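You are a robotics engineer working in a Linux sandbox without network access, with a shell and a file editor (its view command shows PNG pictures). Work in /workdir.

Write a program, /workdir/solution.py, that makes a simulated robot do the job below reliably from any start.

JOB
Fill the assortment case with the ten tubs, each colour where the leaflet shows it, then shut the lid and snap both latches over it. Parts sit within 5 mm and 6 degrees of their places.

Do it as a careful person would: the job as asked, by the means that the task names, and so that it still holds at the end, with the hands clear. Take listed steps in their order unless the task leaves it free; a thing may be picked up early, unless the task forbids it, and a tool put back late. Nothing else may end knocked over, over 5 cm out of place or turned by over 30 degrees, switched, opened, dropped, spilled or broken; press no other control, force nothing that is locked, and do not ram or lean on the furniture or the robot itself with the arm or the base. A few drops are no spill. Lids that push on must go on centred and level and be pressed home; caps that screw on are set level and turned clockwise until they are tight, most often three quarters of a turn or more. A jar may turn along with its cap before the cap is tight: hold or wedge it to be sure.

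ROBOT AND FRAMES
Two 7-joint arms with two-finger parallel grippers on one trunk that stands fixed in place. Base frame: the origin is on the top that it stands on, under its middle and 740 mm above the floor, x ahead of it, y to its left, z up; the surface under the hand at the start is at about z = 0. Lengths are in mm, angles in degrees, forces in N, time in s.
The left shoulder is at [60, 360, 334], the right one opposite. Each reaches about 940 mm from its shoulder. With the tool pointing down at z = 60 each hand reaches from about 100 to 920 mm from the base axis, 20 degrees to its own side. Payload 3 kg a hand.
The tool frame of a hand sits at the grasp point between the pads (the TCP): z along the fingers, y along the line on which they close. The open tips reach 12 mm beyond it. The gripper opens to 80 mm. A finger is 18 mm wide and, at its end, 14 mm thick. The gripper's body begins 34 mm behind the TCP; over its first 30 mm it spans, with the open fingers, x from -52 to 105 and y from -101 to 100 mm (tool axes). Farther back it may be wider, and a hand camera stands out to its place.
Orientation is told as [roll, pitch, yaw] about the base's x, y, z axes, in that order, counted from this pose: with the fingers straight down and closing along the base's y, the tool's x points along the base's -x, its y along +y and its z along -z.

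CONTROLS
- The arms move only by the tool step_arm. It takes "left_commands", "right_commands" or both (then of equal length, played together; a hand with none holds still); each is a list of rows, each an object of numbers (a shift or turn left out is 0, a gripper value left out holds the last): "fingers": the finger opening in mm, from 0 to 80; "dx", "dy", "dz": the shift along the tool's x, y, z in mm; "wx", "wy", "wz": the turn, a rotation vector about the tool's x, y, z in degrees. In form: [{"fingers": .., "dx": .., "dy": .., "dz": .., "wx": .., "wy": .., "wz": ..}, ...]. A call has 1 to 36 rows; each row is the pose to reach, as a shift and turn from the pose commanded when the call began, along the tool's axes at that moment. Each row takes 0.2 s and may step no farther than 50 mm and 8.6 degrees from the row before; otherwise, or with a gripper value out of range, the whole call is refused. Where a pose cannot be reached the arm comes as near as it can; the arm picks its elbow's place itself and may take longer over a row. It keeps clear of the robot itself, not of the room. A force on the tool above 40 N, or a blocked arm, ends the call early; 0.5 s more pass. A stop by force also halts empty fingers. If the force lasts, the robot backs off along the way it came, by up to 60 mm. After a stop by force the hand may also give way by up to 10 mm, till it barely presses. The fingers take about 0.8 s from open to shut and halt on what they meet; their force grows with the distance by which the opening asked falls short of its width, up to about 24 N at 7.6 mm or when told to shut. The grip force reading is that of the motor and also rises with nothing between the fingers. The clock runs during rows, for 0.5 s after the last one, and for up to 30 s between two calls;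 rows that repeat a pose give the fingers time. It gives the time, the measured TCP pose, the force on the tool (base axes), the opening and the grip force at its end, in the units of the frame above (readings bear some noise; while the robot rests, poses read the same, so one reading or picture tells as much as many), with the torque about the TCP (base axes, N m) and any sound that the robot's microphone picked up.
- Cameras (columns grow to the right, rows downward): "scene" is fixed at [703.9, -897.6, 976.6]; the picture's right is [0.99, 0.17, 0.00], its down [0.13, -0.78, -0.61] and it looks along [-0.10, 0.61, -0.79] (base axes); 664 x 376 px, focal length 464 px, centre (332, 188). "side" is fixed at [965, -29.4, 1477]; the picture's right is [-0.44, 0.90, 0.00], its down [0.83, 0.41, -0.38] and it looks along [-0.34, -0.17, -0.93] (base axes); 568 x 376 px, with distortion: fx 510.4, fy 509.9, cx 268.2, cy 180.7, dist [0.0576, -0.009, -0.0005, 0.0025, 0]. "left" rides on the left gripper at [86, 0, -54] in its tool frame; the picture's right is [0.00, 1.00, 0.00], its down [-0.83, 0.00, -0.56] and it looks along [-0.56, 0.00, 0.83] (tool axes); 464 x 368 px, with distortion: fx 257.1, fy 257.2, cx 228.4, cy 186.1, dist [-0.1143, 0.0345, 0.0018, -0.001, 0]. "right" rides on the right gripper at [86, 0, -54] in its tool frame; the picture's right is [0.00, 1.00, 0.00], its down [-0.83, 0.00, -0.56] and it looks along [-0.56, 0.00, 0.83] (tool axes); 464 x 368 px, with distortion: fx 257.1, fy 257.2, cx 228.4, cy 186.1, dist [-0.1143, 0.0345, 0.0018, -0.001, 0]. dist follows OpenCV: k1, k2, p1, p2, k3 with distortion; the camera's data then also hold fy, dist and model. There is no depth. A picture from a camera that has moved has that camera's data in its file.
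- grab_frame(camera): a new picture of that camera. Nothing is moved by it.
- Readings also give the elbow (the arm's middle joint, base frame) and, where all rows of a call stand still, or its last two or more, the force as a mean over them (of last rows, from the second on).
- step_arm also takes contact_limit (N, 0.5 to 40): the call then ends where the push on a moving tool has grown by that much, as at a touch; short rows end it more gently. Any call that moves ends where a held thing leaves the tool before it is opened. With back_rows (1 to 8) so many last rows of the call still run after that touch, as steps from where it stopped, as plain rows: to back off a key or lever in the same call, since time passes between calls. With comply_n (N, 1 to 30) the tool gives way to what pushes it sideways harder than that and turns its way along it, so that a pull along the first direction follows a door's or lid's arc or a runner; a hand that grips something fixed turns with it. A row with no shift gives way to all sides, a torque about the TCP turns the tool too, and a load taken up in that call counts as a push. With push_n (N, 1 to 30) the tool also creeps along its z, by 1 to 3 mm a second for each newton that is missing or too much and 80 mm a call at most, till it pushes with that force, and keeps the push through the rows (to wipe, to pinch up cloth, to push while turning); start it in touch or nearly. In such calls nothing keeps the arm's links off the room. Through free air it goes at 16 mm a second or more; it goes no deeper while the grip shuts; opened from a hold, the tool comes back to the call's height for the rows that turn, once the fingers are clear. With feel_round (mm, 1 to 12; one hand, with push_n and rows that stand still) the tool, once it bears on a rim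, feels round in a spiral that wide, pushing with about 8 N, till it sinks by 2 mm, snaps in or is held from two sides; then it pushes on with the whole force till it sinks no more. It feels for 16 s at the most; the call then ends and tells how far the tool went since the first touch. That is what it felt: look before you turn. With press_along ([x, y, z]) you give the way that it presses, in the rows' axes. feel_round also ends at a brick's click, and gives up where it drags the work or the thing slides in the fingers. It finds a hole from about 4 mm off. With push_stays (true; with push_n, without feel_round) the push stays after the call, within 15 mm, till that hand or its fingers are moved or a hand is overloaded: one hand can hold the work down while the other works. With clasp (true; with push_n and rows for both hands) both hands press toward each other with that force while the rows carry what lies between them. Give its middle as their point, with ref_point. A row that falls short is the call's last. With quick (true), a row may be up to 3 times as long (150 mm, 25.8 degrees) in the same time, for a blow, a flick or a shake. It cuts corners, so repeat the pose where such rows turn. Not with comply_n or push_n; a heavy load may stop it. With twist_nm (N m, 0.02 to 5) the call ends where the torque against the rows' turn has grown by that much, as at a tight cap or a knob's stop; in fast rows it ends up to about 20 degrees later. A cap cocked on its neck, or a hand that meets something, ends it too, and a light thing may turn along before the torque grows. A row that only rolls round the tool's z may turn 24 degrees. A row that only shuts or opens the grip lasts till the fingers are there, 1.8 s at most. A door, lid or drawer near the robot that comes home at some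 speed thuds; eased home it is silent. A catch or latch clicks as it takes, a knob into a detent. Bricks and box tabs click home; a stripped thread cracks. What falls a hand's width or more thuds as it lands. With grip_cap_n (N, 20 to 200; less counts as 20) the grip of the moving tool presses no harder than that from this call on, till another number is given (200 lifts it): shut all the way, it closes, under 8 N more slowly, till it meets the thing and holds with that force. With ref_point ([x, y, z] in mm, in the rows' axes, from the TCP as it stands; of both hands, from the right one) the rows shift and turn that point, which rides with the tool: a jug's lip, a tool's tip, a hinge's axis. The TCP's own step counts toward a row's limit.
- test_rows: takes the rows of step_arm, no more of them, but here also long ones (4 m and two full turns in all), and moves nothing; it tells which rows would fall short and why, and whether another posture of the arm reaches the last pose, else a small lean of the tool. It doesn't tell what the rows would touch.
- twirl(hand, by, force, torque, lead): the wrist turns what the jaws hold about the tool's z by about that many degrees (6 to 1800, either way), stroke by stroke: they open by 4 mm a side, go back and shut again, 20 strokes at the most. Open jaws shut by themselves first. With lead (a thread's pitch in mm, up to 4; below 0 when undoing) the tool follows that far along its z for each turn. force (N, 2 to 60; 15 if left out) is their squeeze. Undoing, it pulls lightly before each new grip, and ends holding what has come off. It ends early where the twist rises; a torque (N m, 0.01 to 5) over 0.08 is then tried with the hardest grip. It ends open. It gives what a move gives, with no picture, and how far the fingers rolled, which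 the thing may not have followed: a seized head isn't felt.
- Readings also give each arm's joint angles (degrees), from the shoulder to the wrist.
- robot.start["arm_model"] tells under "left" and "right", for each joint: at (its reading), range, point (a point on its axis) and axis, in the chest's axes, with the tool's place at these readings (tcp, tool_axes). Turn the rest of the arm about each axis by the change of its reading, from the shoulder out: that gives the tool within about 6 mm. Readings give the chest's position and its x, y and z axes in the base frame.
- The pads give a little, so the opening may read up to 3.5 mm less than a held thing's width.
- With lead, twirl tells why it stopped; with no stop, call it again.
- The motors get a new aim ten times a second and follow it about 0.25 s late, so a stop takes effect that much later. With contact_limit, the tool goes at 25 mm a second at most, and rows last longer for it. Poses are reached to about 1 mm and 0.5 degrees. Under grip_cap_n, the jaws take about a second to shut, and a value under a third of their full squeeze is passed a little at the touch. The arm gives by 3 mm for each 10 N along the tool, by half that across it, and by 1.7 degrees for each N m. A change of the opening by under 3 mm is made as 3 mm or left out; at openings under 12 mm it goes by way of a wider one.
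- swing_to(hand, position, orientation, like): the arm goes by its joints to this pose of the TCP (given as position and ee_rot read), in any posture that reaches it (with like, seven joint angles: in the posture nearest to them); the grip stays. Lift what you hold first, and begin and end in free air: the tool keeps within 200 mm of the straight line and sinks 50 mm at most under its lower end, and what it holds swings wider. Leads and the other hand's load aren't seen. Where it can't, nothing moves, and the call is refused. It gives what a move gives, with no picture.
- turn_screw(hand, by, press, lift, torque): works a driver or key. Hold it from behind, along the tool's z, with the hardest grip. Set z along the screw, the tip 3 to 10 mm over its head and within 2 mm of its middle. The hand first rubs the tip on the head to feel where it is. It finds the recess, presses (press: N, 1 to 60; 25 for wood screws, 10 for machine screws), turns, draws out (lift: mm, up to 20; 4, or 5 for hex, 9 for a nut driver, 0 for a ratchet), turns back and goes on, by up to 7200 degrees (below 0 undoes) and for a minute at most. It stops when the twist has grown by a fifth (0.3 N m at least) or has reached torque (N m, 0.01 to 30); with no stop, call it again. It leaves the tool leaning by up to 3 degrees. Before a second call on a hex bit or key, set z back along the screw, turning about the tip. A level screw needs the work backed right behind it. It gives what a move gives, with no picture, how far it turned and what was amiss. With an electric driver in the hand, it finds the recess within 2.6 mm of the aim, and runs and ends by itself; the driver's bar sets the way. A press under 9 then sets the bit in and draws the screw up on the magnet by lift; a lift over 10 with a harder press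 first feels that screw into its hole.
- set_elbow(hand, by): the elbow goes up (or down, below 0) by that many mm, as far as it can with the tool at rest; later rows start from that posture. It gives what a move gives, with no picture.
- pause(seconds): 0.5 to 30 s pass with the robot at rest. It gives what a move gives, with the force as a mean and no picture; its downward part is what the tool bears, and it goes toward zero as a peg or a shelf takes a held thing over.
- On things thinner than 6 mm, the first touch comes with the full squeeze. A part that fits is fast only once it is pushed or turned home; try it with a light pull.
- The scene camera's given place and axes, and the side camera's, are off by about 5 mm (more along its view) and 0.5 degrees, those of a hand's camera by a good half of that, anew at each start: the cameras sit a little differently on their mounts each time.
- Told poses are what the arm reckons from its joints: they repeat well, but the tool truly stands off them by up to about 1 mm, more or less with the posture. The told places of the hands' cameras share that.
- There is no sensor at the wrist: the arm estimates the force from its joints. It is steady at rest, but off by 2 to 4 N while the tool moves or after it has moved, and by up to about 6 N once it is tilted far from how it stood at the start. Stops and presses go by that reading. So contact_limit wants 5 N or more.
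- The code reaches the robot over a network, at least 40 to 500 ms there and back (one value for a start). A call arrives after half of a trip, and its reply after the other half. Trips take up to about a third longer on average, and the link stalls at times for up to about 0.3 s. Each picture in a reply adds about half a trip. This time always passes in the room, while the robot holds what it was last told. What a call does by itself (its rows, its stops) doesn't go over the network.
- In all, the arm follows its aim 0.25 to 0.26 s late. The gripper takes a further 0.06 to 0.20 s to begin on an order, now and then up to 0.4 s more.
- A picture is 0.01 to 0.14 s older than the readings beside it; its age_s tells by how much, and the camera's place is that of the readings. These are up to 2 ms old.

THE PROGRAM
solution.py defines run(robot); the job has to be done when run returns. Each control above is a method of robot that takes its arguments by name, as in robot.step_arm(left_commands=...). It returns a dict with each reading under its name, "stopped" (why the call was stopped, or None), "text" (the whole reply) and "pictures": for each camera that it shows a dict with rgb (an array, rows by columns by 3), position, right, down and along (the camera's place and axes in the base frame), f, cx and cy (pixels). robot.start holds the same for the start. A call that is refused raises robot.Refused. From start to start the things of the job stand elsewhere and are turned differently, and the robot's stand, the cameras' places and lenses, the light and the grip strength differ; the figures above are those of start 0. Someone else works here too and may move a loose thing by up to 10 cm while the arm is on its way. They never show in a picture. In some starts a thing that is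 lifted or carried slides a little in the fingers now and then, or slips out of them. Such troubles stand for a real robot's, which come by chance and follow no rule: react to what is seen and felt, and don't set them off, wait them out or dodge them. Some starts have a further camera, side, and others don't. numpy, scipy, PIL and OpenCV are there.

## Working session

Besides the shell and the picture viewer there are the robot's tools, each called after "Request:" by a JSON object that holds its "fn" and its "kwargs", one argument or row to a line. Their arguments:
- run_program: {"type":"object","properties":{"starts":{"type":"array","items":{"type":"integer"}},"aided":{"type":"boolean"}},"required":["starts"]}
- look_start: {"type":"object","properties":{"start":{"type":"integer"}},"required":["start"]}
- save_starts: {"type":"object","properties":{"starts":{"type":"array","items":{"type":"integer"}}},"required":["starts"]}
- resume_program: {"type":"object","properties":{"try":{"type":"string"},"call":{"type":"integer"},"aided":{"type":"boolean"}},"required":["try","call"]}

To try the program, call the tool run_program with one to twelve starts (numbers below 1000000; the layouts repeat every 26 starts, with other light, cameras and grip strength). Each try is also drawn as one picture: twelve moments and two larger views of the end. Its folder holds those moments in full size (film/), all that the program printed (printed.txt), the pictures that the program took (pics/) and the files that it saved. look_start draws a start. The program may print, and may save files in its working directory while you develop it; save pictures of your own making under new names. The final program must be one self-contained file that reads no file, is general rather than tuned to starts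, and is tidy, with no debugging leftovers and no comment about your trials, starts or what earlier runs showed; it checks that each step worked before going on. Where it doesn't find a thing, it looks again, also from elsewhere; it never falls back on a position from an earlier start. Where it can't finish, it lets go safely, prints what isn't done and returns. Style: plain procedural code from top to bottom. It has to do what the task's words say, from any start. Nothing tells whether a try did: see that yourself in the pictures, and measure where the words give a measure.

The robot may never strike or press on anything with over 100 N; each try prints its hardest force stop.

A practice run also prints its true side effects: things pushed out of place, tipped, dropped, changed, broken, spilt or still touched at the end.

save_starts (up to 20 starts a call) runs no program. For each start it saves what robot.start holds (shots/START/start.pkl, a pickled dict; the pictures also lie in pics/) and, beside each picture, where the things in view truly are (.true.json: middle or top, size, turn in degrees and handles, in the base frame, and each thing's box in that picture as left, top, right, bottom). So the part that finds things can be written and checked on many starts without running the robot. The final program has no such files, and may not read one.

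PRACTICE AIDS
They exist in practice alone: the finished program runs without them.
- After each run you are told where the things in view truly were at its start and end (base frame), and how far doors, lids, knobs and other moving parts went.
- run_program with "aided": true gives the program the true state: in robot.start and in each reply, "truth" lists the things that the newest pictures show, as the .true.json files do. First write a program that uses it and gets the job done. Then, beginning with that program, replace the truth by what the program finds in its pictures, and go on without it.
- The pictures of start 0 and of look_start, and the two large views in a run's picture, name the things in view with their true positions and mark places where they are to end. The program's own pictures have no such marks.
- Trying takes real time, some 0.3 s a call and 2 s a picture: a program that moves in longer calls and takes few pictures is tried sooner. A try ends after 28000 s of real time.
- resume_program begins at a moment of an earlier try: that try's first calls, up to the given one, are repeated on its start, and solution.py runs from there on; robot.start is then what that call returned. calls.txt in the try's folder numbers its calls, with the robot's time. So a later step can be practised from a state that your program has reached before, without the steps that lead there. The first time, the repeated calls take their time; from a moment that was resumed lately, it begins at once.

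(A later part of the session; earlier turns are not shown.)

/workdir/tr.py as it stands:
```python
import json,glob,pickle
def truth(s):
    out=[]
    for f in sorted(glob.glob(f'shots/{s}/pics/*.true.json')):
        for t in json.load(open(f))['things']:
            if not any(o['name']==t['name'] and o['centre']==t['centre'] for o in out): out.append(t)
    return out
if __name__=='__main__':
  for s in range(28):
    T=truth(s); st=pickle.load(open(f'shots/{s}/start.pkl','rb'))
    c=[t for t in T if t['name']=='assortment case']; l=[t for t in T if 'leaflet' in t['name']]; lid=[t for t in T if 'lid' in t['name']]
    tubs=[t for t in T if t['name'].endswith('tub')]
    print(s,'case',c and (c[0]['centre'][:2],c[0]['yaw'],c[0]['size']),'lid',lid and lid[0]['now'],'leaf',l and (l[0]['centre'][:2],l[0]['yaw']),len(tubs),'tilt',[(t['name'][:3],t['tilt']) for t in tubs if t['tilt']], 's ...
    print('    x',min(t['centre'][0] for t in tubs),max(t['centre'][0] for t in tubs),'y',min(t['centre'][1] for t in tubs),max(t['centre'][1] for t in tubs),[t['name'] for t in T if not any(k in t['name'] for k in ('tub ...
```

View /workdir/v/z1.png

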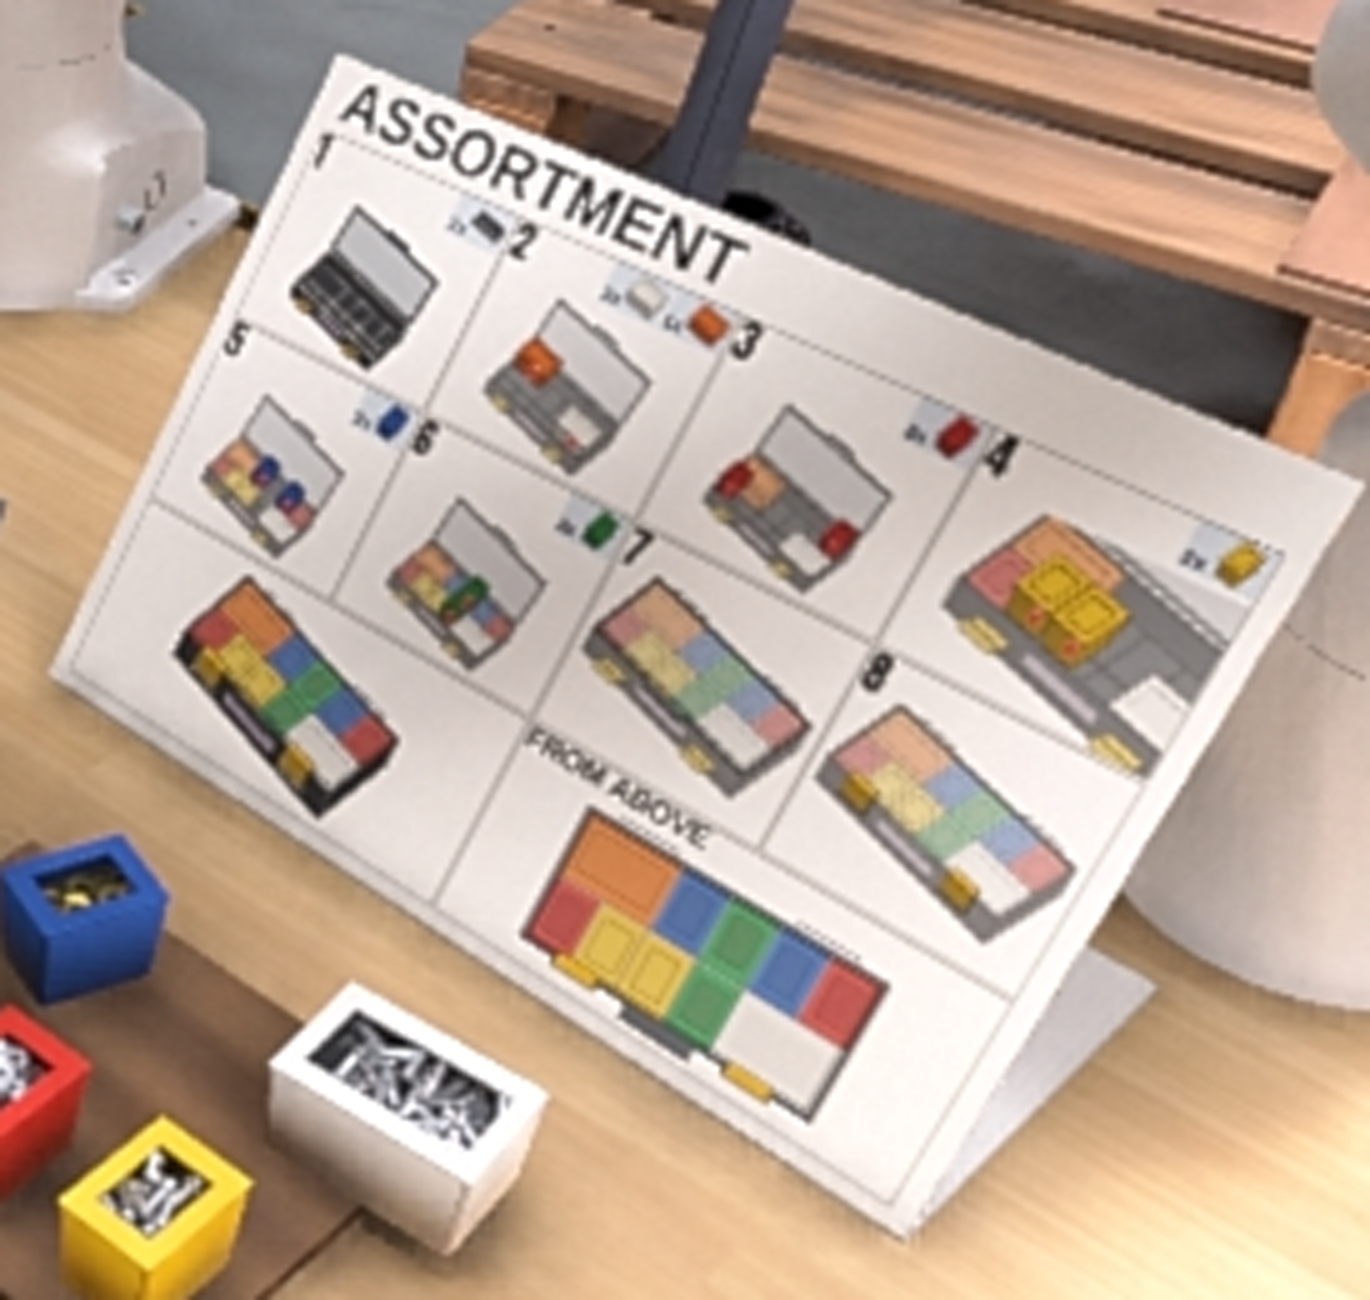

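Request:
{"fn": "look_start", "kwargs": {
  "start": 22
}}

```text
clock: 0.0
left_position: [594.9, -13.5, 286.9]
left_ee_rot: [0.0, 0.0, -0.1]
left_ft_force: [0.0, 0.0, 0.0]
left_torque: [0.0, 0.0, 0.0]
left_width: 80.0
left_finger_force: 0.0
left_joint angles: [30.3, 20.3, 5.2, 97.8, -2.0, 61.9, 36.1]
left_elbow: [217.2, 259.1, 602.1]
right_position: [419.5, -377.2, 326.2]
right_ee_rot: [-0.1, 0.1, 0.1]
right_ft_force: [0.0, 0.0, 0.0]
right_torque: [0.0, 0.0, 0.0]
right_width: 80.0
right_finger_force: 0.0
right_joint angles: [-2.4, -33.4, -0.2, 151.7, -0.3, 61.7, -2.6]
right_elbow: [-45.0, -356.1, 643.0]
chest position: [-0.2, 0.0, 333.9]
chest axes: [[1.0, 0.0, 0.0], [0.0, 1.0, 0.0], [0.0, 0.0, 1.0]]
pictures: runs/003_start22/pics/000_scene.png, runs/003_start22/pics/000_right.png, runs/003_start22/pics/000_left.png, runs/003_start22/pics/000_side.png
```

View /workdir/runs/003_start22/pics/000_left.png

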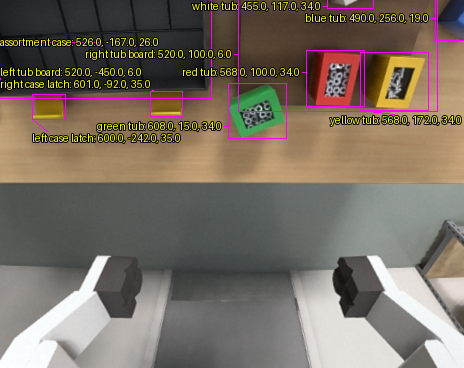

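```bash
cd /workdir; python3 - <<'EOF'
from tr import truth
for s in (22,7,12,14,4):
    print(s)
    for t in truth(s): print('  ',{k:v for k,v in t.items() if k!='box'})
EOF
python3 - <<'EOF'
import cv2,numpy as np
ims=[]
for s in range(26):
    import os
    f=f'/workdir/v/s{s}_side.png'
    im=cv2.imread(f) if os.path.exists(f) else None
    print(s, None if im is None else im.shape, cv2.imread(f'/workdir/v/s{s}_scene.png').shape, cv2.imread(f'/workdir/v/s{s}_left.png').shape)
EOF
```

```text
22
   {'name': 'assortment case', 'centre': [526.0, -167.0, 26.0], 'size': [253.0, 125.0, 51.0], 'yaw': 90.0, 'tilt': 0, 'foot_top_z': [0.0, 51.0]}
   {'name': 'red tub', 'centre': [472.0, -378.0, 34.0], 'size': [40.0, 55.0, 44.0], 'yaw': 90.0, 'tilt': 0, 'foot_top_z': [12.0, 56.0]}
   {'name': 'yellow tub', 'centre': [579.0, -598.0, 22.0], 'size': [40.0, 55.0, 44.0], 'yaw': -84.0, 'tilt': 0, 'foot_top_z': [0.0, 44.0]}
   {'name': 'yellow tub', 'centre': [568.0, 172.0, 34.0], 'size': [40.0, 55.0, 44.0], 'yaw': 90.0, 'tilt': 0, 'foot_top_z': [12.0, 56.0]}
   {'name': 'green tub', 'centre': [653.0, -458.0, 19.0], 'size': [40.0, 55.0, 44.0], 'yaw': -14.0, 'tilt': 87, 'foot_top_z': [-2.0, 40.0]}
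   {'name': 'white tub', 'centre': [455.0, 117.0, 34.0], 'size': [81.0, 55.0, 44.0], 'yaw': 117.0, 'tilt': 0, 'foot_top_z': [12.0, 56.0]}
   {'name': 'orange tub', 'centre': [472.0, -509.0, 34.0], 'size': [81.0, 55.0, 44.0], 'yaw': -156.0, 'tilt': 0, 'foot_top_z': [12.0, 56.0]}
   {'name': 'blue tub', 'centre': [568.0, -522.0, 34.0], 'size': [40.0, 55.0, 44.0], 'yaw': 90.0, 'tilt': 0, 'foot_top_z': [12.0, 56.0]}
   {'name': 'green tub', 'centre': [608.0, 15.0, 34.0], 'size': [40.0, 55.0, 44.0], 'yaw': -157.0, 'tilt': 0, 'foot_top_z': [12.0, 56.0]}
   {'name': 'blue tub', 'centre': [490.0, 256.0, 19.0], 'size': [40.0, 55.0, 44.0], 'yaw': -111.0, 'tilt': 87, 'foot_top_z': [-2.0, 40.0]}
   {'name': 'red tub', 'centre': [568.0, 100.0, 34.0], 'size': [40.0, 55.0, 44.0], 'yaw': 90.0, 'tilt': 0, 'foot_top_z': [12.0, 56.0]}
   {'name': 'right case latch', 'centre': [601.0, -92.0, 35.0], 'moves': 'turns', 'axis': [0.0, 1.0, 0.0], 'pivot': [585.0, -92.0, 27.0], 'now': 65.0, 'shut_open': [0.0, 65.0]}
   {'name': 'case lid', 'centre': [441.0, -166.0, 113.0], 'moves': 'turns', 'axis': [0.0, -1.0, 0.0], 'pivot': [461.0, -166.0, 53.0], 'now': 108.0, 'shut_open': [0.0, 108.0]}
   {'name': 'right tub board', 'centre': [520.0, 100.0, 6.0], 'size': [210.0, 180.0, 12.0], 'yaw': 90.0, 'tilt': 0, 'foot_top_z': [0.0, 12.0]}
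   {'name': 'left case latch', 'centre': [600.0, -242.0, 35.0], 'moves': 'turns', 'axis': [0.0, 1.0, 0.0], 'pivot': [585.0, -242.0, 27.0], 'now': 65.0, 'shut_open': [0.0, 65.0]}
   {'name': 'left tub board', 'centre': [520.0, -450.0, 6.0], 'size': [210.0, 180.0, 12.0], 'yaw': 90.0, 'tilt': 0, 'foot_top_z': [0.0, 12.0]}
7
   {'name': 'assortment case', 'centre': [491.0, -181.0, 26.0], 'size': [253.0, 125.0, 51.0], 'yaw': 176.0, 'tilt': 0, 'foot_top_z': [0.0, 51.0]}
   {'name': 'red tub', 'centre': [478.0, -308.0, 28.0], 'size': [40.0, 55.0, 44.0], 'yaw': 172.0, 'tilt': 16, 'foot_top_z': [-1.0, 57.0]}
   {'name': 'yellow tub', 'centre': [468.0, -565.0, 29.0], 'size': [40.0, 55.0, 44.0], 'yaw': 159.0, 'tilt': 16, 'foot_top_z': [-1.0, 59.0]}
   {'name': 'yellow tub', 'centre': [568.0, 172.0, 34.0], 'size': [40.0, 55.0, 44.0], 'yaw': 90.0, 'tilt': 0, 'foot_top_z': [12.0, 56.0]}
   {'name': 'green tub', 'centre': [601.0, -325.0, 30.0], 'size': [40.0, 55.0, 44.0], 'yaw': -170.0, 'tilt': 19, 'foot_top_z': [-1.0, 61.0]}
   {'name': 'white tub', 'centre': [462.0, 180.0, 34.0], 'size': [81.0, 55.0, 44.0], 'yaw': 24.0, 'tilt': 0, 'foot_top_z': [12.0, 56.0]}
   {'name': 'orange tub', 'centre': [579.0, -616.0, 22.0], 'size': [81.0, 55.0, 44.0], 'yaw': 105.0, 'tilt': 0, 'foot_top_z': [0.0, 44.0]}
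   {'name': 'blue tub', 'centre': [534.0, -444.0, 34.0], 'size': [40.0, 55.0, 44.0], 'yaw': 111.0, 'tilt': 0, 'foot_top_z': [12.0, 56.0]}
   {'name': 'green tub', 'centre': [650.0, 20.0, 19.0], 'size': [40.0, 55.0, 44.0], 'yaw': 11.0, 'tilt': 87, 'foot_top_z': [-2.0, 40.0]}
   {'name': 'blue tub', 'centre': [498.0, 27.0, 34.0], 'size': [40.0, 55.0, 44.0], 'yaw': 23.0, 'tilt': 0, 'foot_top_z': [12.0, 56.0]}
   {'name': 'red tub', 'centre': [568.0, 100.0, 34.0], 'size': [40.0, 55.0, 44.0], 'yaw': 90.0, 'tilt': 0, 'foot_top_z': [12.0, 56.0]}
   {'name': 'left case latch', 'centre': [571.0, -111.0, 35.0], 'moves': 'turns', 'axis': [-1.0, 0.07, 0.0], 'pivot': [570.0, -127.0, 27.0], 'now': 65.0, 'shut_open': [0.0, 65.0]}
   {'name': 'right tub board', 'centre': [520.0, 100.0, 6.0], 'size': [210.0, 180.0, 12.0], 'yaw': 90.0, 'tilt': 0, 'foot_top_z': [0.0, 12.0]}
   {'name': 'right case latch', 'centre': [422.0, -100.0, 35.0], 'moves': 'turns', 'axis': [-1.0, 0.07, 0.0], 'pivot': [421.0, -116.0, 27.0], 'now': 65.0, 'shut_open': [0.0, 65.0]}
   {'name': 'case lid', 'centre': [485.0, -265.0, 113.0], 'moves': 'turns', 'axis': [1.0, -0.07, 0.0], 'pivot': [486.0, -245.0, 53.0], 'now': 108.0, 'shut_open': [0.0, 108.0]}
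   {'name': 'left tub board', 'centre': [517.0, -441.0, 6.0], 'size': [210.0, 180.0, 12.0], 'yaw': 87.0, 'tilt': 0, 'foot_top_z': [0.0, 12.0]}
12
   {'name': 'assortment case', 'centre': [490.0, -174.0, 26.0], 'size': [253.0, 125.0, 51.0], 'yaw': 90.0, 'tilt': 0, 'foot_top_z': [0.0, 51.0]}
   {'name': 'red tub', 'centre': [611.0, -313.0, 22.0], 'size': [40.0, 55.0, 44.0], 'yaw': -167.0, 'tilt': 0, 'foot_top_z': [0.0, 44.0]}
   {'name': 'yellow tub', 'centre': [578.0, -517.0, 34.0], 'size': [40.0, 55.0, 44.0], 'yaw': 75.0, 'tilt': 0, 'foot_top_z': [12.0, 56.0]}
   {'name': 'yellow tub', 'centre': [532.0, 181.0, 34.0], 'size': [40.0, 55.0, 44.0], 'yaw': -132.0, 'tilt': 0, 'foot_top_z': [12.0, 56.0]}
   {'name': 'green tub', 'centre': [477.0, -330.0, 28.0], 'size': [40.0, 55.0, 44.0], 'yaw': 90.0, 'tilt': 33, 'foot_top_z': [-1.0, 58.0]}
   {'name': 'white tub', 'centre': [440.0, 138.0, 34.0], 'size': [81.0, 55.0, 44.0], 'yaw': -37.0, 'tilt': 0, 'foot_top_z': [12.0, 56.0]}
   {'name': 'orange tub', 'centre': [510.0, -609.0, 22.0], 'size': [81.0, 55.0, 44.0], 'yaw': -11.0, 'tilt': 0, 'foot_top_z': [0.0, 44.0]}
   {'name': 'blue tub', 'centre': [452.0, -462.0, 34.0], 'size': [40.0, 55.0, 44.0], 'yaw': -23.0, 'tilt': 0, 'foot_top_z': [12.0, 56.0]}
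   {'name': 'green tub', 'centre': [580.0, 14.0, 34.0], 'size': [40.0, 55.0, 44.0], 'yaw': -138.0, 'tilt': 0, 'foot_top_z': [12.0, 56.0]}
   {'name': 'blue tub', 'centre': [493.0, 16.0, 34.0], 'size': [40.0, 55.0, 44.0], 'yaw': 18.0, 'tilt': 0, 'foot_top_z': [12.0, 56.0]}
   {'name': 'red tub', 'centre': [557.0, 88.0, 34.0], 'size': [40.0, 55.0, 44.0], 'yaw': 96.0, 'tilt': 0, 'foot_top_z': [12.0, 56.0]}
   {'name': 'right case latch', 'centre': [565.0, -99.0, 35.0], 'moves': 'turns', 'axis': [0.0, 1.0, 0.0], 'pivot': [550.0, -99.0, 27.0], 'now': 65.0, 'shut_open': [0.0, 65.0]}
   {'name': 'right tub board', 'centre': [510.0, 83.0, 6.0], 'size': [210.0, 180.0, 12.0], 'yaw': 96.0, 'tilt': 0, 'foot_top_z': [0.0, 12.0]}
   {'name': 'left tub board', 'centre': [520.0, -450.0, 6.0], 'size': [210.0, 180.0, 12.0], 'yaw': 90.0, 'tilt': 0, 'foot_top_z': [0.0, 12.0]}
   {'name': 'case lid', 'centre': [406.0, -174.0, 113.0], 'moves': 'turns', 'axis': [0.0, -1.0, 0.0], 'pivot': [426.0, -174.0, 53.0], 'now': 108.0, 'shut_open': [0.0, 108.0]}
   {'name': 'left case latch', 'centre': [565.0, -249.0, 35.0], 'moves': 'turns', 'axis': [0.0, 1.0, 0.0], 'pivot': [550.0, -249.0, 27.0], 'now': 65.0, 'shut_open': [0.0, 65.0]}
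14
   {'name': 'assortment case', 'centre': [433.0, -234.0, 26.0], 'size': [253.0, 125.0, 51.0], 'yaw': 86.0, 'tilt': 0, 'foot_top_z': [0.0, 51.0]}
   {'name': 'red tub', 'centre': [554.0, -353.0, 22.0], 'size': [40.0, 55.0, 44.0], 'yaw': -71.0, 'tilt': 0, 'foot_top_z': [0.0, 44.0]}
   {'name': 'yellow tub', 'centre': [502.0, -513.0, 34.0], 'size': [40.0, 55.0, 44.0], 'yaw': 93.0, 'tilt': 0, 'foot_top_z': [12.0, 56.0]}
   {'name': 'yellow tub', 'centre': [488.0, 171.0, 30.0], 'size': [40.0, 55.0, 44.0], 'yaw': -173.0, 'tilt': 24, 'foot_top_z': [-1.0, 61.0]}
   {'name': 'green tub', 'centre': [485.0, -457.0, 34.0], 'size': [40.0, 55.0, 44.0], 'yaw': -96.0, 'tilt': 0, 'foot_top_z': [12.0, 56.0]}
   {'name': 'white tub', 'centre': [383.0, 86.0, 34.0], 'size': [81.0, 55.0, 44.0], 'yaw': 49.0, 'tilt': 0, 'foot_top_z': [12.0, 56.0]}
   {'name': 'orange tub', 'centre': [422.0, -545.0, 34.0], 'size': [81.0, 55.0, 44.0], 'yaw': 90.0, 'tilt': 0, 'foot_top_z': [12.0, 56.0]}
   {'name': 'blue tub', 'centre': [523.0, -643.0, 22.0], 'size': [40.0, 55.0, 44.0], 'yaw': -156.0, 'tilt': 0, 'foot_top_z': [0.0, 44.0]}
   {'name': 'green tub', 'centre': [518.0, -22.0, 34.0], 'size': [40.0, 55.0, 44.0], 'yaw': 90.0, 'tilt': 0, 'foot_top_z': [12.0, 56.0]}
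   {'name': 'blue tub', 'centre': [423.0, -72.0, 27.0], 'size': [40.0, 55.0, 44.0], 'yaw': -91.0, 'tilt': 31, 'foot_top_z': [-2.0, 57.0]}
   {'name': 'red tub', 'centre': [478.0, 49.0, 34.0], 'size': [40.0, 55.0, 44.0], 'yaw': -126.0, 'tilt': 0, 'foot_top_z': [12.0, 56.0]}
   {'name': 'left tub board', 'centre': [470.0, -500.0, 6.0], 'size': [210.0, 180.0, 12.0], 'yaw': 90.0, 'tilt': 0, 'foot_top_z': [0.0, 12.0]}
   {'name': 'left case latch', 'centre': [503.0, -313.0, 35.0], 'moves': 'turns', 'axis': [0.07, 1.0, 0.0], 'pivot': [488.0, -312.0, 27.0], 'now': 65.0, 'shut_open': [0.0, 65.0]}
   {'name': 'case lid', 'centre': [349.0, -228.0, 113.0], 'moves': 'turns', 'axis': [-0.07, -1.0, 0.0], 'pivot': [369.0, -229.0, 53.0], 'now': 108.0, 'shut_open': [0.0, 108.0]}
   {'name': 'right case latch', 'centre': [513.0, -164.0, 35.0], 'moves': 'turns', 'axis': [0.07, 1.0, 0.0], 'pivot': [498.0, -163.0, 27.0], 'now': 65.0, 'shut_open': [0.0, 65.0]}
   {'name': 'right tub board', 'centre': [470.0, 50.0, 6.0], 'size': [210.0, 180.0, 12.0], 'yaw': 90.0, 'tilt': 0, 'foot_top_z': [0.0, 12.0]}
4
   {'name': 'assortment case', 'centre': [487.0, -168.0, 26.0], 'size': [253.0, 125.0, 51.0], 'yaw': 98.0, 'tilt': 0, 'foot_top_z': [0.0, 51.0]}
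   {'name': 'red tub', 'centre': [651.0, -455.0, 19.0], 'size': [40.0, 55.0, 44.0], 'yaw': -10.0, 'tilt': 87, 'foot_top_z': [-2.0, 40.0]}
   {'name': 'yellow tub', 'centre': [561.0, -613.0, 22.0], 'size': [40.0, 55.0, 44.0], 'yaw': 25.0, 'tilt': 0, 'foot_top_z': [0.0, 44.0]}
   {'name': 'yellow tub', 'centre': [542.0, 184.0, 34.0], 'size': [40.0, 55.0, 44.0], 'yaw': 100.0, 'tilt': 0, 'foot_top_z': [12.0, 56.0]}
   {'name': 'green tub', 'centre': [569.0, -362.0, 34.0], 'size': [40.0, 55.0, 44.0], 'yaw': 50.0, 'tilt': 0, 'foot_top_z': [12.0, 56.0]}
   {'name': 'white tub', 'centre': [469.0, 167.0, 34.0], 'size': [81.0, 55.0, 44.0], 'yaw': -79.0, 'tilt': 0, 'foot_top_z': [12.0, 56.0]}
   {'name': 'orange tub', 'centre': [461.0, -589.0, 27.0], 'size': [81.0, 55.0, 44.0], 'yaw': -170.0, 'tilt': 15, 'foot_top_z': [-1.0, 56.0]}
   {'name': 'blue tub', 'centre': [453.0, -488.0, 34.0], 'size': [40.0, 55.0, 44.0], 'yaw': -98.0, 'tilt': 0, 'foot_top_z': [12.0, 56.0]}
   {'name': 'green tub', 'centre': [566.0, 42.0, 34.0], 'size': [40.0, 55.0, 44.0], 'yaw': 100.0, 'tilt': 0, 'foot_top_z': [12.0, 56.0]}
   {'name': 'blue tub', 'centre': [484.0, 56.0, 34.0], 'size': [40.0, 55.0, 44.0], 'yaw': -71.0, 'tilt': 0, 'foot_top_z': [12.0, 56.0]}
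   {'name': 'red tub', 'centre': [554.0, 113.0, 34.0], 'size': [40.0, 55.0, 44.0], 'yaw': 100.0, 'tilt': 0, 'foot_top_z': [12.0, 56.0]}
   {'name': 'case lid', 'centre': [404.0, -179.0, 113.0], 'moves': 'turns', 'axis': [0.13, -0.99, 0.0], 'pivot': [423.0, -177.0, 53.0], 'now': 108.0, 'shut_open': [0.0, 108.0]}
   {'name': 'right case latch', 'centre': [552.0, -84.0, 35.0], 'moves': 'turns', 'axis': [-0.13, 0.99, 0.0], 'pivot': [537.0, -86.0, 27.0], 'now': 65.0, 'shut_open': [0.0, 65.0]}
   {'name': 'left tub board', 'centre': [520.0, -450.0, 6.0], 'size': [210.0, 180.0, 12.0], 'yaw': 90.0, 'tilt': 0, 'foot_top_z': [0.0, 12.0]}
   {'name': 'left case latch', 'centre': [572.0, -233.0, 35.0], 'moves': 'turns', 'axis': [-0.13, 0.99, 0.0], 'pivot': [556.0, -235.0, 27.0], 'now': 65.0, 'shut_open': [0.0, 65.0]}
   {'name': 'right tub board', 'centre': [507.0, 105.0, 6.0], 'size': [210.0, 180.0, 12.0], 'yaw': 100.0, 'tilt': 0, 'foot_top_z': [0.0, 12.0]}
0 (376, 568, 3) (376, 664, 3) (368, 464, 3)
1 (376, 568, 3) (376, 664, 3) (368, 464, 3)
2 (376, 568, 3) (376, 664, 3) (368, 464, 3)
3 (376, 568, 3) (376, 664, 3) (368, 464, 3)
4 (376, 568, 3) (376, 664, 3) (368, 464, 3)
5 (376, 568, 3) (376, 664, 3) (368, 464, 3)
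6 (376, 568, 3) (376, 664, 3) (368, 464, 3)
7 (376, 568, 3) (376, 664, 3) (368, 464, 3)
8 (376, 568, 3) (376, 664, 3) (368, 464, 3)
9 (376, 568, 3) (376, 664, 3) (368, 464, 3)
10 (376, 568, 3) (376, 664, 3) (368, 464, 3)
11 (376, 568, 3) (376, 664, 3) (368, 464, 3)
12 (376, 568, 3) (376, 664, 3) (368, 464, 3)
13 (376, 568, 3) (376, 664, 3) (368, 464, 3)
14 (376, 568, 3) (376, 664, 3) (368, 464, 3)
15 (376, 568, 3) (376, 664, 3) (368, 464, 3)
16 (376, 568, 3) (376, 664, 3) (368, 464, 3)
17 (376, 568, 3) (376, 664, 3) (368, 464, 3)
18 (376, 568, 3) (376, 664, 3) (368, 464, 3)
19 (376, 568, 3) (376, 664, 3) (368, 464, 3)
20 (376, 568, 3) (376, 664, 3) (368, 464, 3)
21 (376, 568, 3) (376, 664, 3) (368, 464, 3)
22 (376, 568, 3) (376, 664, 3) (368, 464, 3)
23 (376, 568, 3) (376, 664, 3) (368, 464, 3)
24 (376, 568, 3) (376, 664, 3) (368, 464, 3)
25 (376, 568, 3) (376, 664, 3) (368, 464, 3)
```

```bash
cd /workdir; cat > base.py <<'EOF'
import math, pickle
import numpy as np, cv2
from scipy.spatial.transform import Rotation as Rot
R0=np.diag([-1.,1,-1])
S={}
def rot(r,p,y): return Rot.from_euler('xyz',[r,p,y],degrees=True).as_matrix()@R0
def Rz(a): return Rot.from_euler('z',a,degrees=True).as_matrix()
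def Ry(a): return Rot.from_euler('y',a,degrees=True).as_matrix()
def Rx(a): return Rot.from_euler('x',a,degrees=True).as_matrix()
def down(yaw,pitch=0,roll=0): return Rz(yaw)@R0@Ry(pitch)@Rx(roll)
def init(robot):
    S['robot']=robot; S['last']=dict(robot.start); S['n']=0
def upd(r):
    S['last'].update(r); return r
def pose(h):
    r=S['last']; return np.array(r[h+'_position'],float),rot(*r[h+'_ee_rot'])
def rows_for(h,wps,step=45,astep=8):
    p0,Q0=pose(h); rows=[]; p,Q=p0,Q0
    for w in wps:
        p1,Q1=np.array(w[0],float),w[1]
        rv=Rot.from_matrix(Q.T@Q1).as_rotvec()
        n=max(1,int(math.ceil(max(np.linalg.norm(p1-p)/step,np.degrees(np.linalg.norm(rv))/astep))))
        for i in range(1,n+1):
            rows.append((p+(p1-p)*i/n,Q@Rot.from_rotvec(rv*i/n).as_matrix(),w[2] if len(w)>2 else None))
        p,Q=p1,Q1
    return rows
def go(h,*wps,step=45,astep=8,**kw):
    rows=rows_for(h,wps,step,astep)
    while rows:
        p0,Q0=pose(h); cmds=[]
        for p,Q,f in rows[:36]:
            d=Q0.T@(p-p0); w=Rot.from_matrix(Q0.T@Q).as_rotvec(degrees=True)
            c=dict(dx=float(d[0]),dy=float(d[1]),dz=float(d[2]),wx=float(w[0]),wy=float(w[1]),wz=float(w[2]))
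            if f is not None: c['fingers']=float(f)
            cmds.append(c)
        rows=rows[36:]
        r=upd(S['robot'].step_arm(**{h+'_commands':cmds},**kw))
        if r['stopped']: print('STOP',r['stopped']); break
    return r
def grip(h,w,n=1,**kw):
    return upd(S['robot'].step_arm(**{h+'_commands':[dict(fingers=float(w))]*n},**kw))
def snap(cam,name):
    r=upd(S['robot'].grab_frame(camera=cam)); p=r['pictures'][cam]
    pickle.dump(dict(pic=p,truth=r.get('truth'),state={k:v for k,v in S['last'].items() if k not in('pictures','truth')}),open(name+'.pkl','wb'))
    cv2.imwrite(name+'.png',p['rgb'][...,::-1])
    return r
def show(h,tag=''):
    r=S['last']; print(tag,h,r['clock'],r[h+'_position'],r[h+'_ee_rot'],'F',r[h+'_ft_force'],'w',r[h+'_width'],r[h+'_finger_force'],'q',r[h+'_joint angles'])
CAM=np.array([86,0,-54.]); ALONG=np.array([-0.563,0,0.8265])
def view(target,dist,yaw,pitch=0):
    Q=down(yaw,pitch); return np.array(target,float)-Q@(CAM+ALONG*dist),Q
EOF
cat > e1.py <<'EOF'
def run(robot):
    init(robot)
    r=go('left',([557,-21,350],down(0)))
    print(r.keys()); print(r['text']); print(list(r['pictures']))
    go('left',([557,-21,350],down(-90)),([557,-21,350],down(-179)))
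    show('left')
    r=go('left',view([250,150,70],220,-179,0)); show('left'); r=snap('left','leaf1'); print(r.keys(), r['text'])
    go('left',view([215,60,170],260,-179,0)); show('left'); snap('left','leaf2')
    go('left',([520,-100,300],down(-179)))
    go('left',view([470,-158,20],250,-179,0)); show('left'); snap('left','case1')
    go('left',view([500,-230,20],170,-179,0)); show('left'); snap('left','case2')
    go('left',view([386,-158,150],170,-179,0)); show('left'); snap('left','lid1')
    go('left',([600,-100,300],down(-179)))
    go('left',view([540,-85,35],170,-100,0)); show('left'); snap('left','latch1')
    go('left',([600,0,250],down(-100)))
    go('left',view([568,100,56],150,-90,0)); show('left'); snap('left','tub1')
    go('left',view([472,145,56],150,-90,0)); show('left'); snap('left','tub2')
    go('left',([500,100,300],down(-90)))
    go('left',view([520,100,40],300,-90,30)); show('left'); snap('left','tub3')
    snap('scene','sc'); snap('side','si')
EOF
cat base.py e1.py > solution.py
```

```text
(no output)
```

Request:
{"fn": "run_program", "kwargs": {
  "starts": [0],
  "aided": true
}}

```text
start 0: the program ran to its end; ended at 32 s after 26 calls; force stops 0; side effects: none; picture: runs/004_start0/film.png
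truly, at the start (base frame, mm): assortment case middle [470.0, -158.0, 26.0], turned 88.0 degrees; red tub middle [606.0, -300.0, 22.0], turned 103.0 degrees; yellow tub middle [551.0, -456.0, 34.0], turned 92.0 degrees; yellow tub middle [566.0, 190.0, 34.0], turned -10.0 degrees; green tub middle [503.0, -336.0, 30.0], turned -6.0 degrees; white tub middle [472.0, 145.0, 34.0], turned 90.0 degrees; orange tub middle [481.0, -551.0, 34.0], turned 87.0 degrees; blue tub middle [569.0, -546.0, 34.0], turned -89.0 degrees; green tub middle [607.0, 19.0, 34.0], turned -27.0 degrees; blue tub middle [488.0, 56.0, 34.0], turned 26.0 degrees; red tub middle [568.0, 100.0, 34.0], turned 90.0 degrees; right case latch middle [548.0, -85.0, 35.0], turned to 65.0 degrees (shut 0.0, open 65.0); case lid middle [386.0, -156.0, 113.0], turned to 108.0 degrees (shut 0.0, open 108.0); right tub board middle [520.0, 100.0, 6.0], turned 90.0 degrees; left case latch middle [543.0, -235.0, 35.0], turned to 65.0 degrees (shut 0.0, open 65.0); assortment leaflet middle [219.0, 55.0, 133.0], turned 71.0 degrees
truly, at the end (base frame, mm): assortment case middle [470.0, -158.0, 26.0], turned 88.0 degrees; red tub middle [606.0, -300.0, 22.0], turned 103.0 degrees; yellow tub middle [551.0, -456.0, 34.0], turned 92.0 degrees; yellow tub middle [566.0, 190.0, 34.0], turned -10.0 degrees; green tub middle [503.0, -336.0, 30.0], turned -6.0 degrees; white tub middle [472.0, 145.0, 34.0], turned 90.0 degrees; orange tub middle [481.0, -551.0, 34.0], turned 87.0 degrees; blue tub middle [569.0, -546.0, 34.0], turned -89.0 degrees; green tub middle [607.0, 19.0, 34.0], turned -27.0 degrees; blue tub middle [488.0, 56.0, 34.0], turned 26.0 degrees; red tub middle [568.0, 100.0, 34.0], turned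 90.0 degrees; right tub board middle [520.0, 100.0, 6.0], turned 90.0 degrees; right case latch middle [548.0, -85.0, 35.0], turned to 65.0 degrees (shut 0.0, open 65.0); case lid middle [386.0, -156.0, 113.0], turned to 108.0 degrees (shut 0.0, open 108.0); assortment leaflet middle [219.0, 55.0, 133.0], turned 71.0 degrees; left case latch middle [543.0, -235.0, 35.0], turned to 65.0 degrees (shut 0.0, open 65.0)
truly, parts that move: right case latch turns from 0 (shut) to 65 (open) degrees: 65 at the start, 65 to 65 on the way, 65 at the end; case lid turns from 0 (shut) to 108 (open) degrees: 108 at the start, 108 to 108 on the way, 108 at the end; left case latch turns from 0 (shut) to 65 (open) degrees: 65 at the start, 65 to 65 on the way, 65 at the end
ped', 'text', 'clock', 'left_position', 'left_ee_rot', 'left_ft_force', 'left_torque', 'left_width', 'left_finger_force', 'left_joint angles', 'left_elbow', 'right_position', 'right_ee_rot', 'right_ft_force', 'right_torque', 'right_width', 'right_finger_force', 'right_joint angles', 'right_elbow', "left joints allow a turn about the tool's z of", 'chest position', 'chest axes', 'truth', 'pictures'])
clock: 0.8
left_position: [556.9, -21.4, 349.8]
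left_ee_rot: [-0.1, 0.0, 0.0]
left_ft_force: [-0.3, 1.0, -1.0]
left_torque: [-0.19, -0.02, -0.04]
left_width: 80.0
left_finger_force: 0.1
left_joint angles: [33.8, 12.9, 4.1, 99.0, -1.0, 68.0, 38.1]
left_elbow: [182.2, 271.0, 624.0]
right_position: [230.2, -743.9, 266.3]
right_ee_rot: [0.0, 0.0, 0.0]
right_ft_force: [0.1, 0.1, 0.1]
right_torque: [-0.02, 0.02, -0.02]
right_width: 80.0
right_finger_force: 0.0
right_joint angles: [-60.2, -17.1, -5.9, 147.5, -2.3, 49.4, -64.4]
right_elbow: [45.9, -351.9, 660.1]
left joints allow a turn about the tool's z of: [250.0, -80.0]
chest position: [0.0, -0.0, 334.0]
chest axes: [[1.0, 0.0, 0.0], [0.0, 1.0, 0.0], [0.0, 0.0, 1.0]]
[]
 left 6.3 [556.8, -21.3, 350.3] [0.0, 0.3, -179.2] F [0.0, 0.4, -0.7] w 80.0 0.0 q [18.7, 13.6, 20.8, 99.1, -5.4, 68.0, -138.2]
 left 8.7 [286.7, 150.5, 199.7] [-0.2, -0.1, -179.0] F [0.7, 0.2, -0.8] w 80.0 0.1 q [26.9, -31.6, 19.5, 170.1, 15.3, 41.3, -147.0]
dict_keys(['stopped', 'text', 'taken', 'truth', 'pictures']) taken
 left 10.6 [275.7, 61.2, 331.3] [-0.2, -0.2, -179.0] F [-0.1, -0.1, -0.8] w 80.0 0.1 q [30.3, -34.2, 22.0, 149.4, 13.5, 63.8, -136.4]
 left 14.5 [525.2, -158.4, 173.3] [0.4, 0.4, -178.9] F [-0.3, 1.0, -0.4] w 80.0 0.1 q [31.1, 37.2, 20.6, 91.2, -15.3, 53.7, -122.1]
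 left 16.0 [510.3, -229.5, 106.1] [-0.1, 0.1, -178.8] F [-1.0, 0.5, 0.2] w 80.0 0.1 q [39.0, 52.0, 19.0, 75.6, -18.3, 55.4, -117.2]
 left 18.0 [395.7, -157.3, 236.5] [0.1, 0.1, -178.8] F [0.1, -0.1, -0.6] w 80.0 0.1 q [32.0, 19.3, 27.0, 109.8, -10.8, 53.2, -114.7]
 left 22.7 [541.7, -75.5, 121.4] [0.3, -0.1, -100.1] F [0.5, -0.5, -0.7] w 80.0 0.0 q [35.5, 33.0, 7.2, 104.7, -5.8, 42.4, -54.3]
 left 25.9 [568.7, 98.8, 125.7] [0.0, 0.1, -90.2] F [-1.3, 0.7, 0.3] w 80.0 0.0 q [23.0, 21.7, 4.2, 122.7, -2.7, 35.7, -61.1]
 left 27.4 [471.0, 142.9, 126.0] [0.1, 0.0, -90.2] F [-0.5, -0.2, -1.3] w 80.0 0.0 q [22.2, 8.1, 5.4, 144.4, -1.8, 27.4, -61.0]
 left 30.9 [519.9, 75.6, 249.2] [0.2, 29.8, -89.9] F [0.4, 1.6, -0.9] w 80.0 0.1 q [29.2, 14.9, 10.9, 110.8, -26.0, 76.4, -38.6]
```

```bash
cd /workdir; ls runs/004_start0 runs/004_start0/pics; cat > tile.py <<'EOF'
import sys,cv2,numpy as np
out,k,cols=sys.argv[1],float(sys.argv[2]),int(sys.argv[3])
ims=[cv2.imread(f) for f in sys.argv[4:]]
ims=[cv2.resize(i,None,fx=k,fy=k,interpolation=cv2.INTER_CUBIC if k>=1 else cv2.INTER_AREA) for i in ims]
H=max(i.shape[0] for i in ims);W=max(i.shape[1] for i in ims)
rows=(len(ims)+cols-1)//cols
m=np.zeros((H*rows,W*cols,3),np.uint8)
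for n,i in enumerate(ims): m[n//cols*H:n//cols*H+i.shape[0],n%cols*W:n%cols*W+i.shape[1]]=i
cv2.imwrite(out,m)
EOF
D=$(dirname $(find runs/004_start0 -name leaf1.png)); echo $D; python3 tile.py v/t1.png 1.7 2 $D/{leaf1,leaf2,case1,case2}.png;  python3 tile.py v/t2.png 1.7 2 $D/{lid1,latch1,tub1,tub2}.png
```

```text
runs/004_start0:
calls.txt
case1.pkl
case1.png
case2.pkl
case2.png
film
film.png
latch1.pkl
latch1.png
leaf1.pkl
leaf1.png
leaf2.pkl
leaf2.png
lid1.pkl
lid1.png
pics
printed.txt
sc.pkl
sc.png
si.pkl
si.png
solution.py
tub1.pkl
tub1.png
tub2.pkl
tub2.png
tub3.pkl
tub3.png

runs/004_start0/pics:
000_left.json
000_left.png
000_right.json
000_right.png
000_scene.json
000_scene.png
000_side.json
000_side.png
005_left.json
005_left.png
007_left.json
007_left.png
011_left.json
011_left.png
013_left.json
013_left.png
016_left.json
016_left.png
019_left.json
019_left.png
023_left.json
023_left.png
025_left.json
025_left.png
029_left.json
029_left.png
030_scene.json
030_scene.png
031_side.json
031_side.png
runs/004_start0
```

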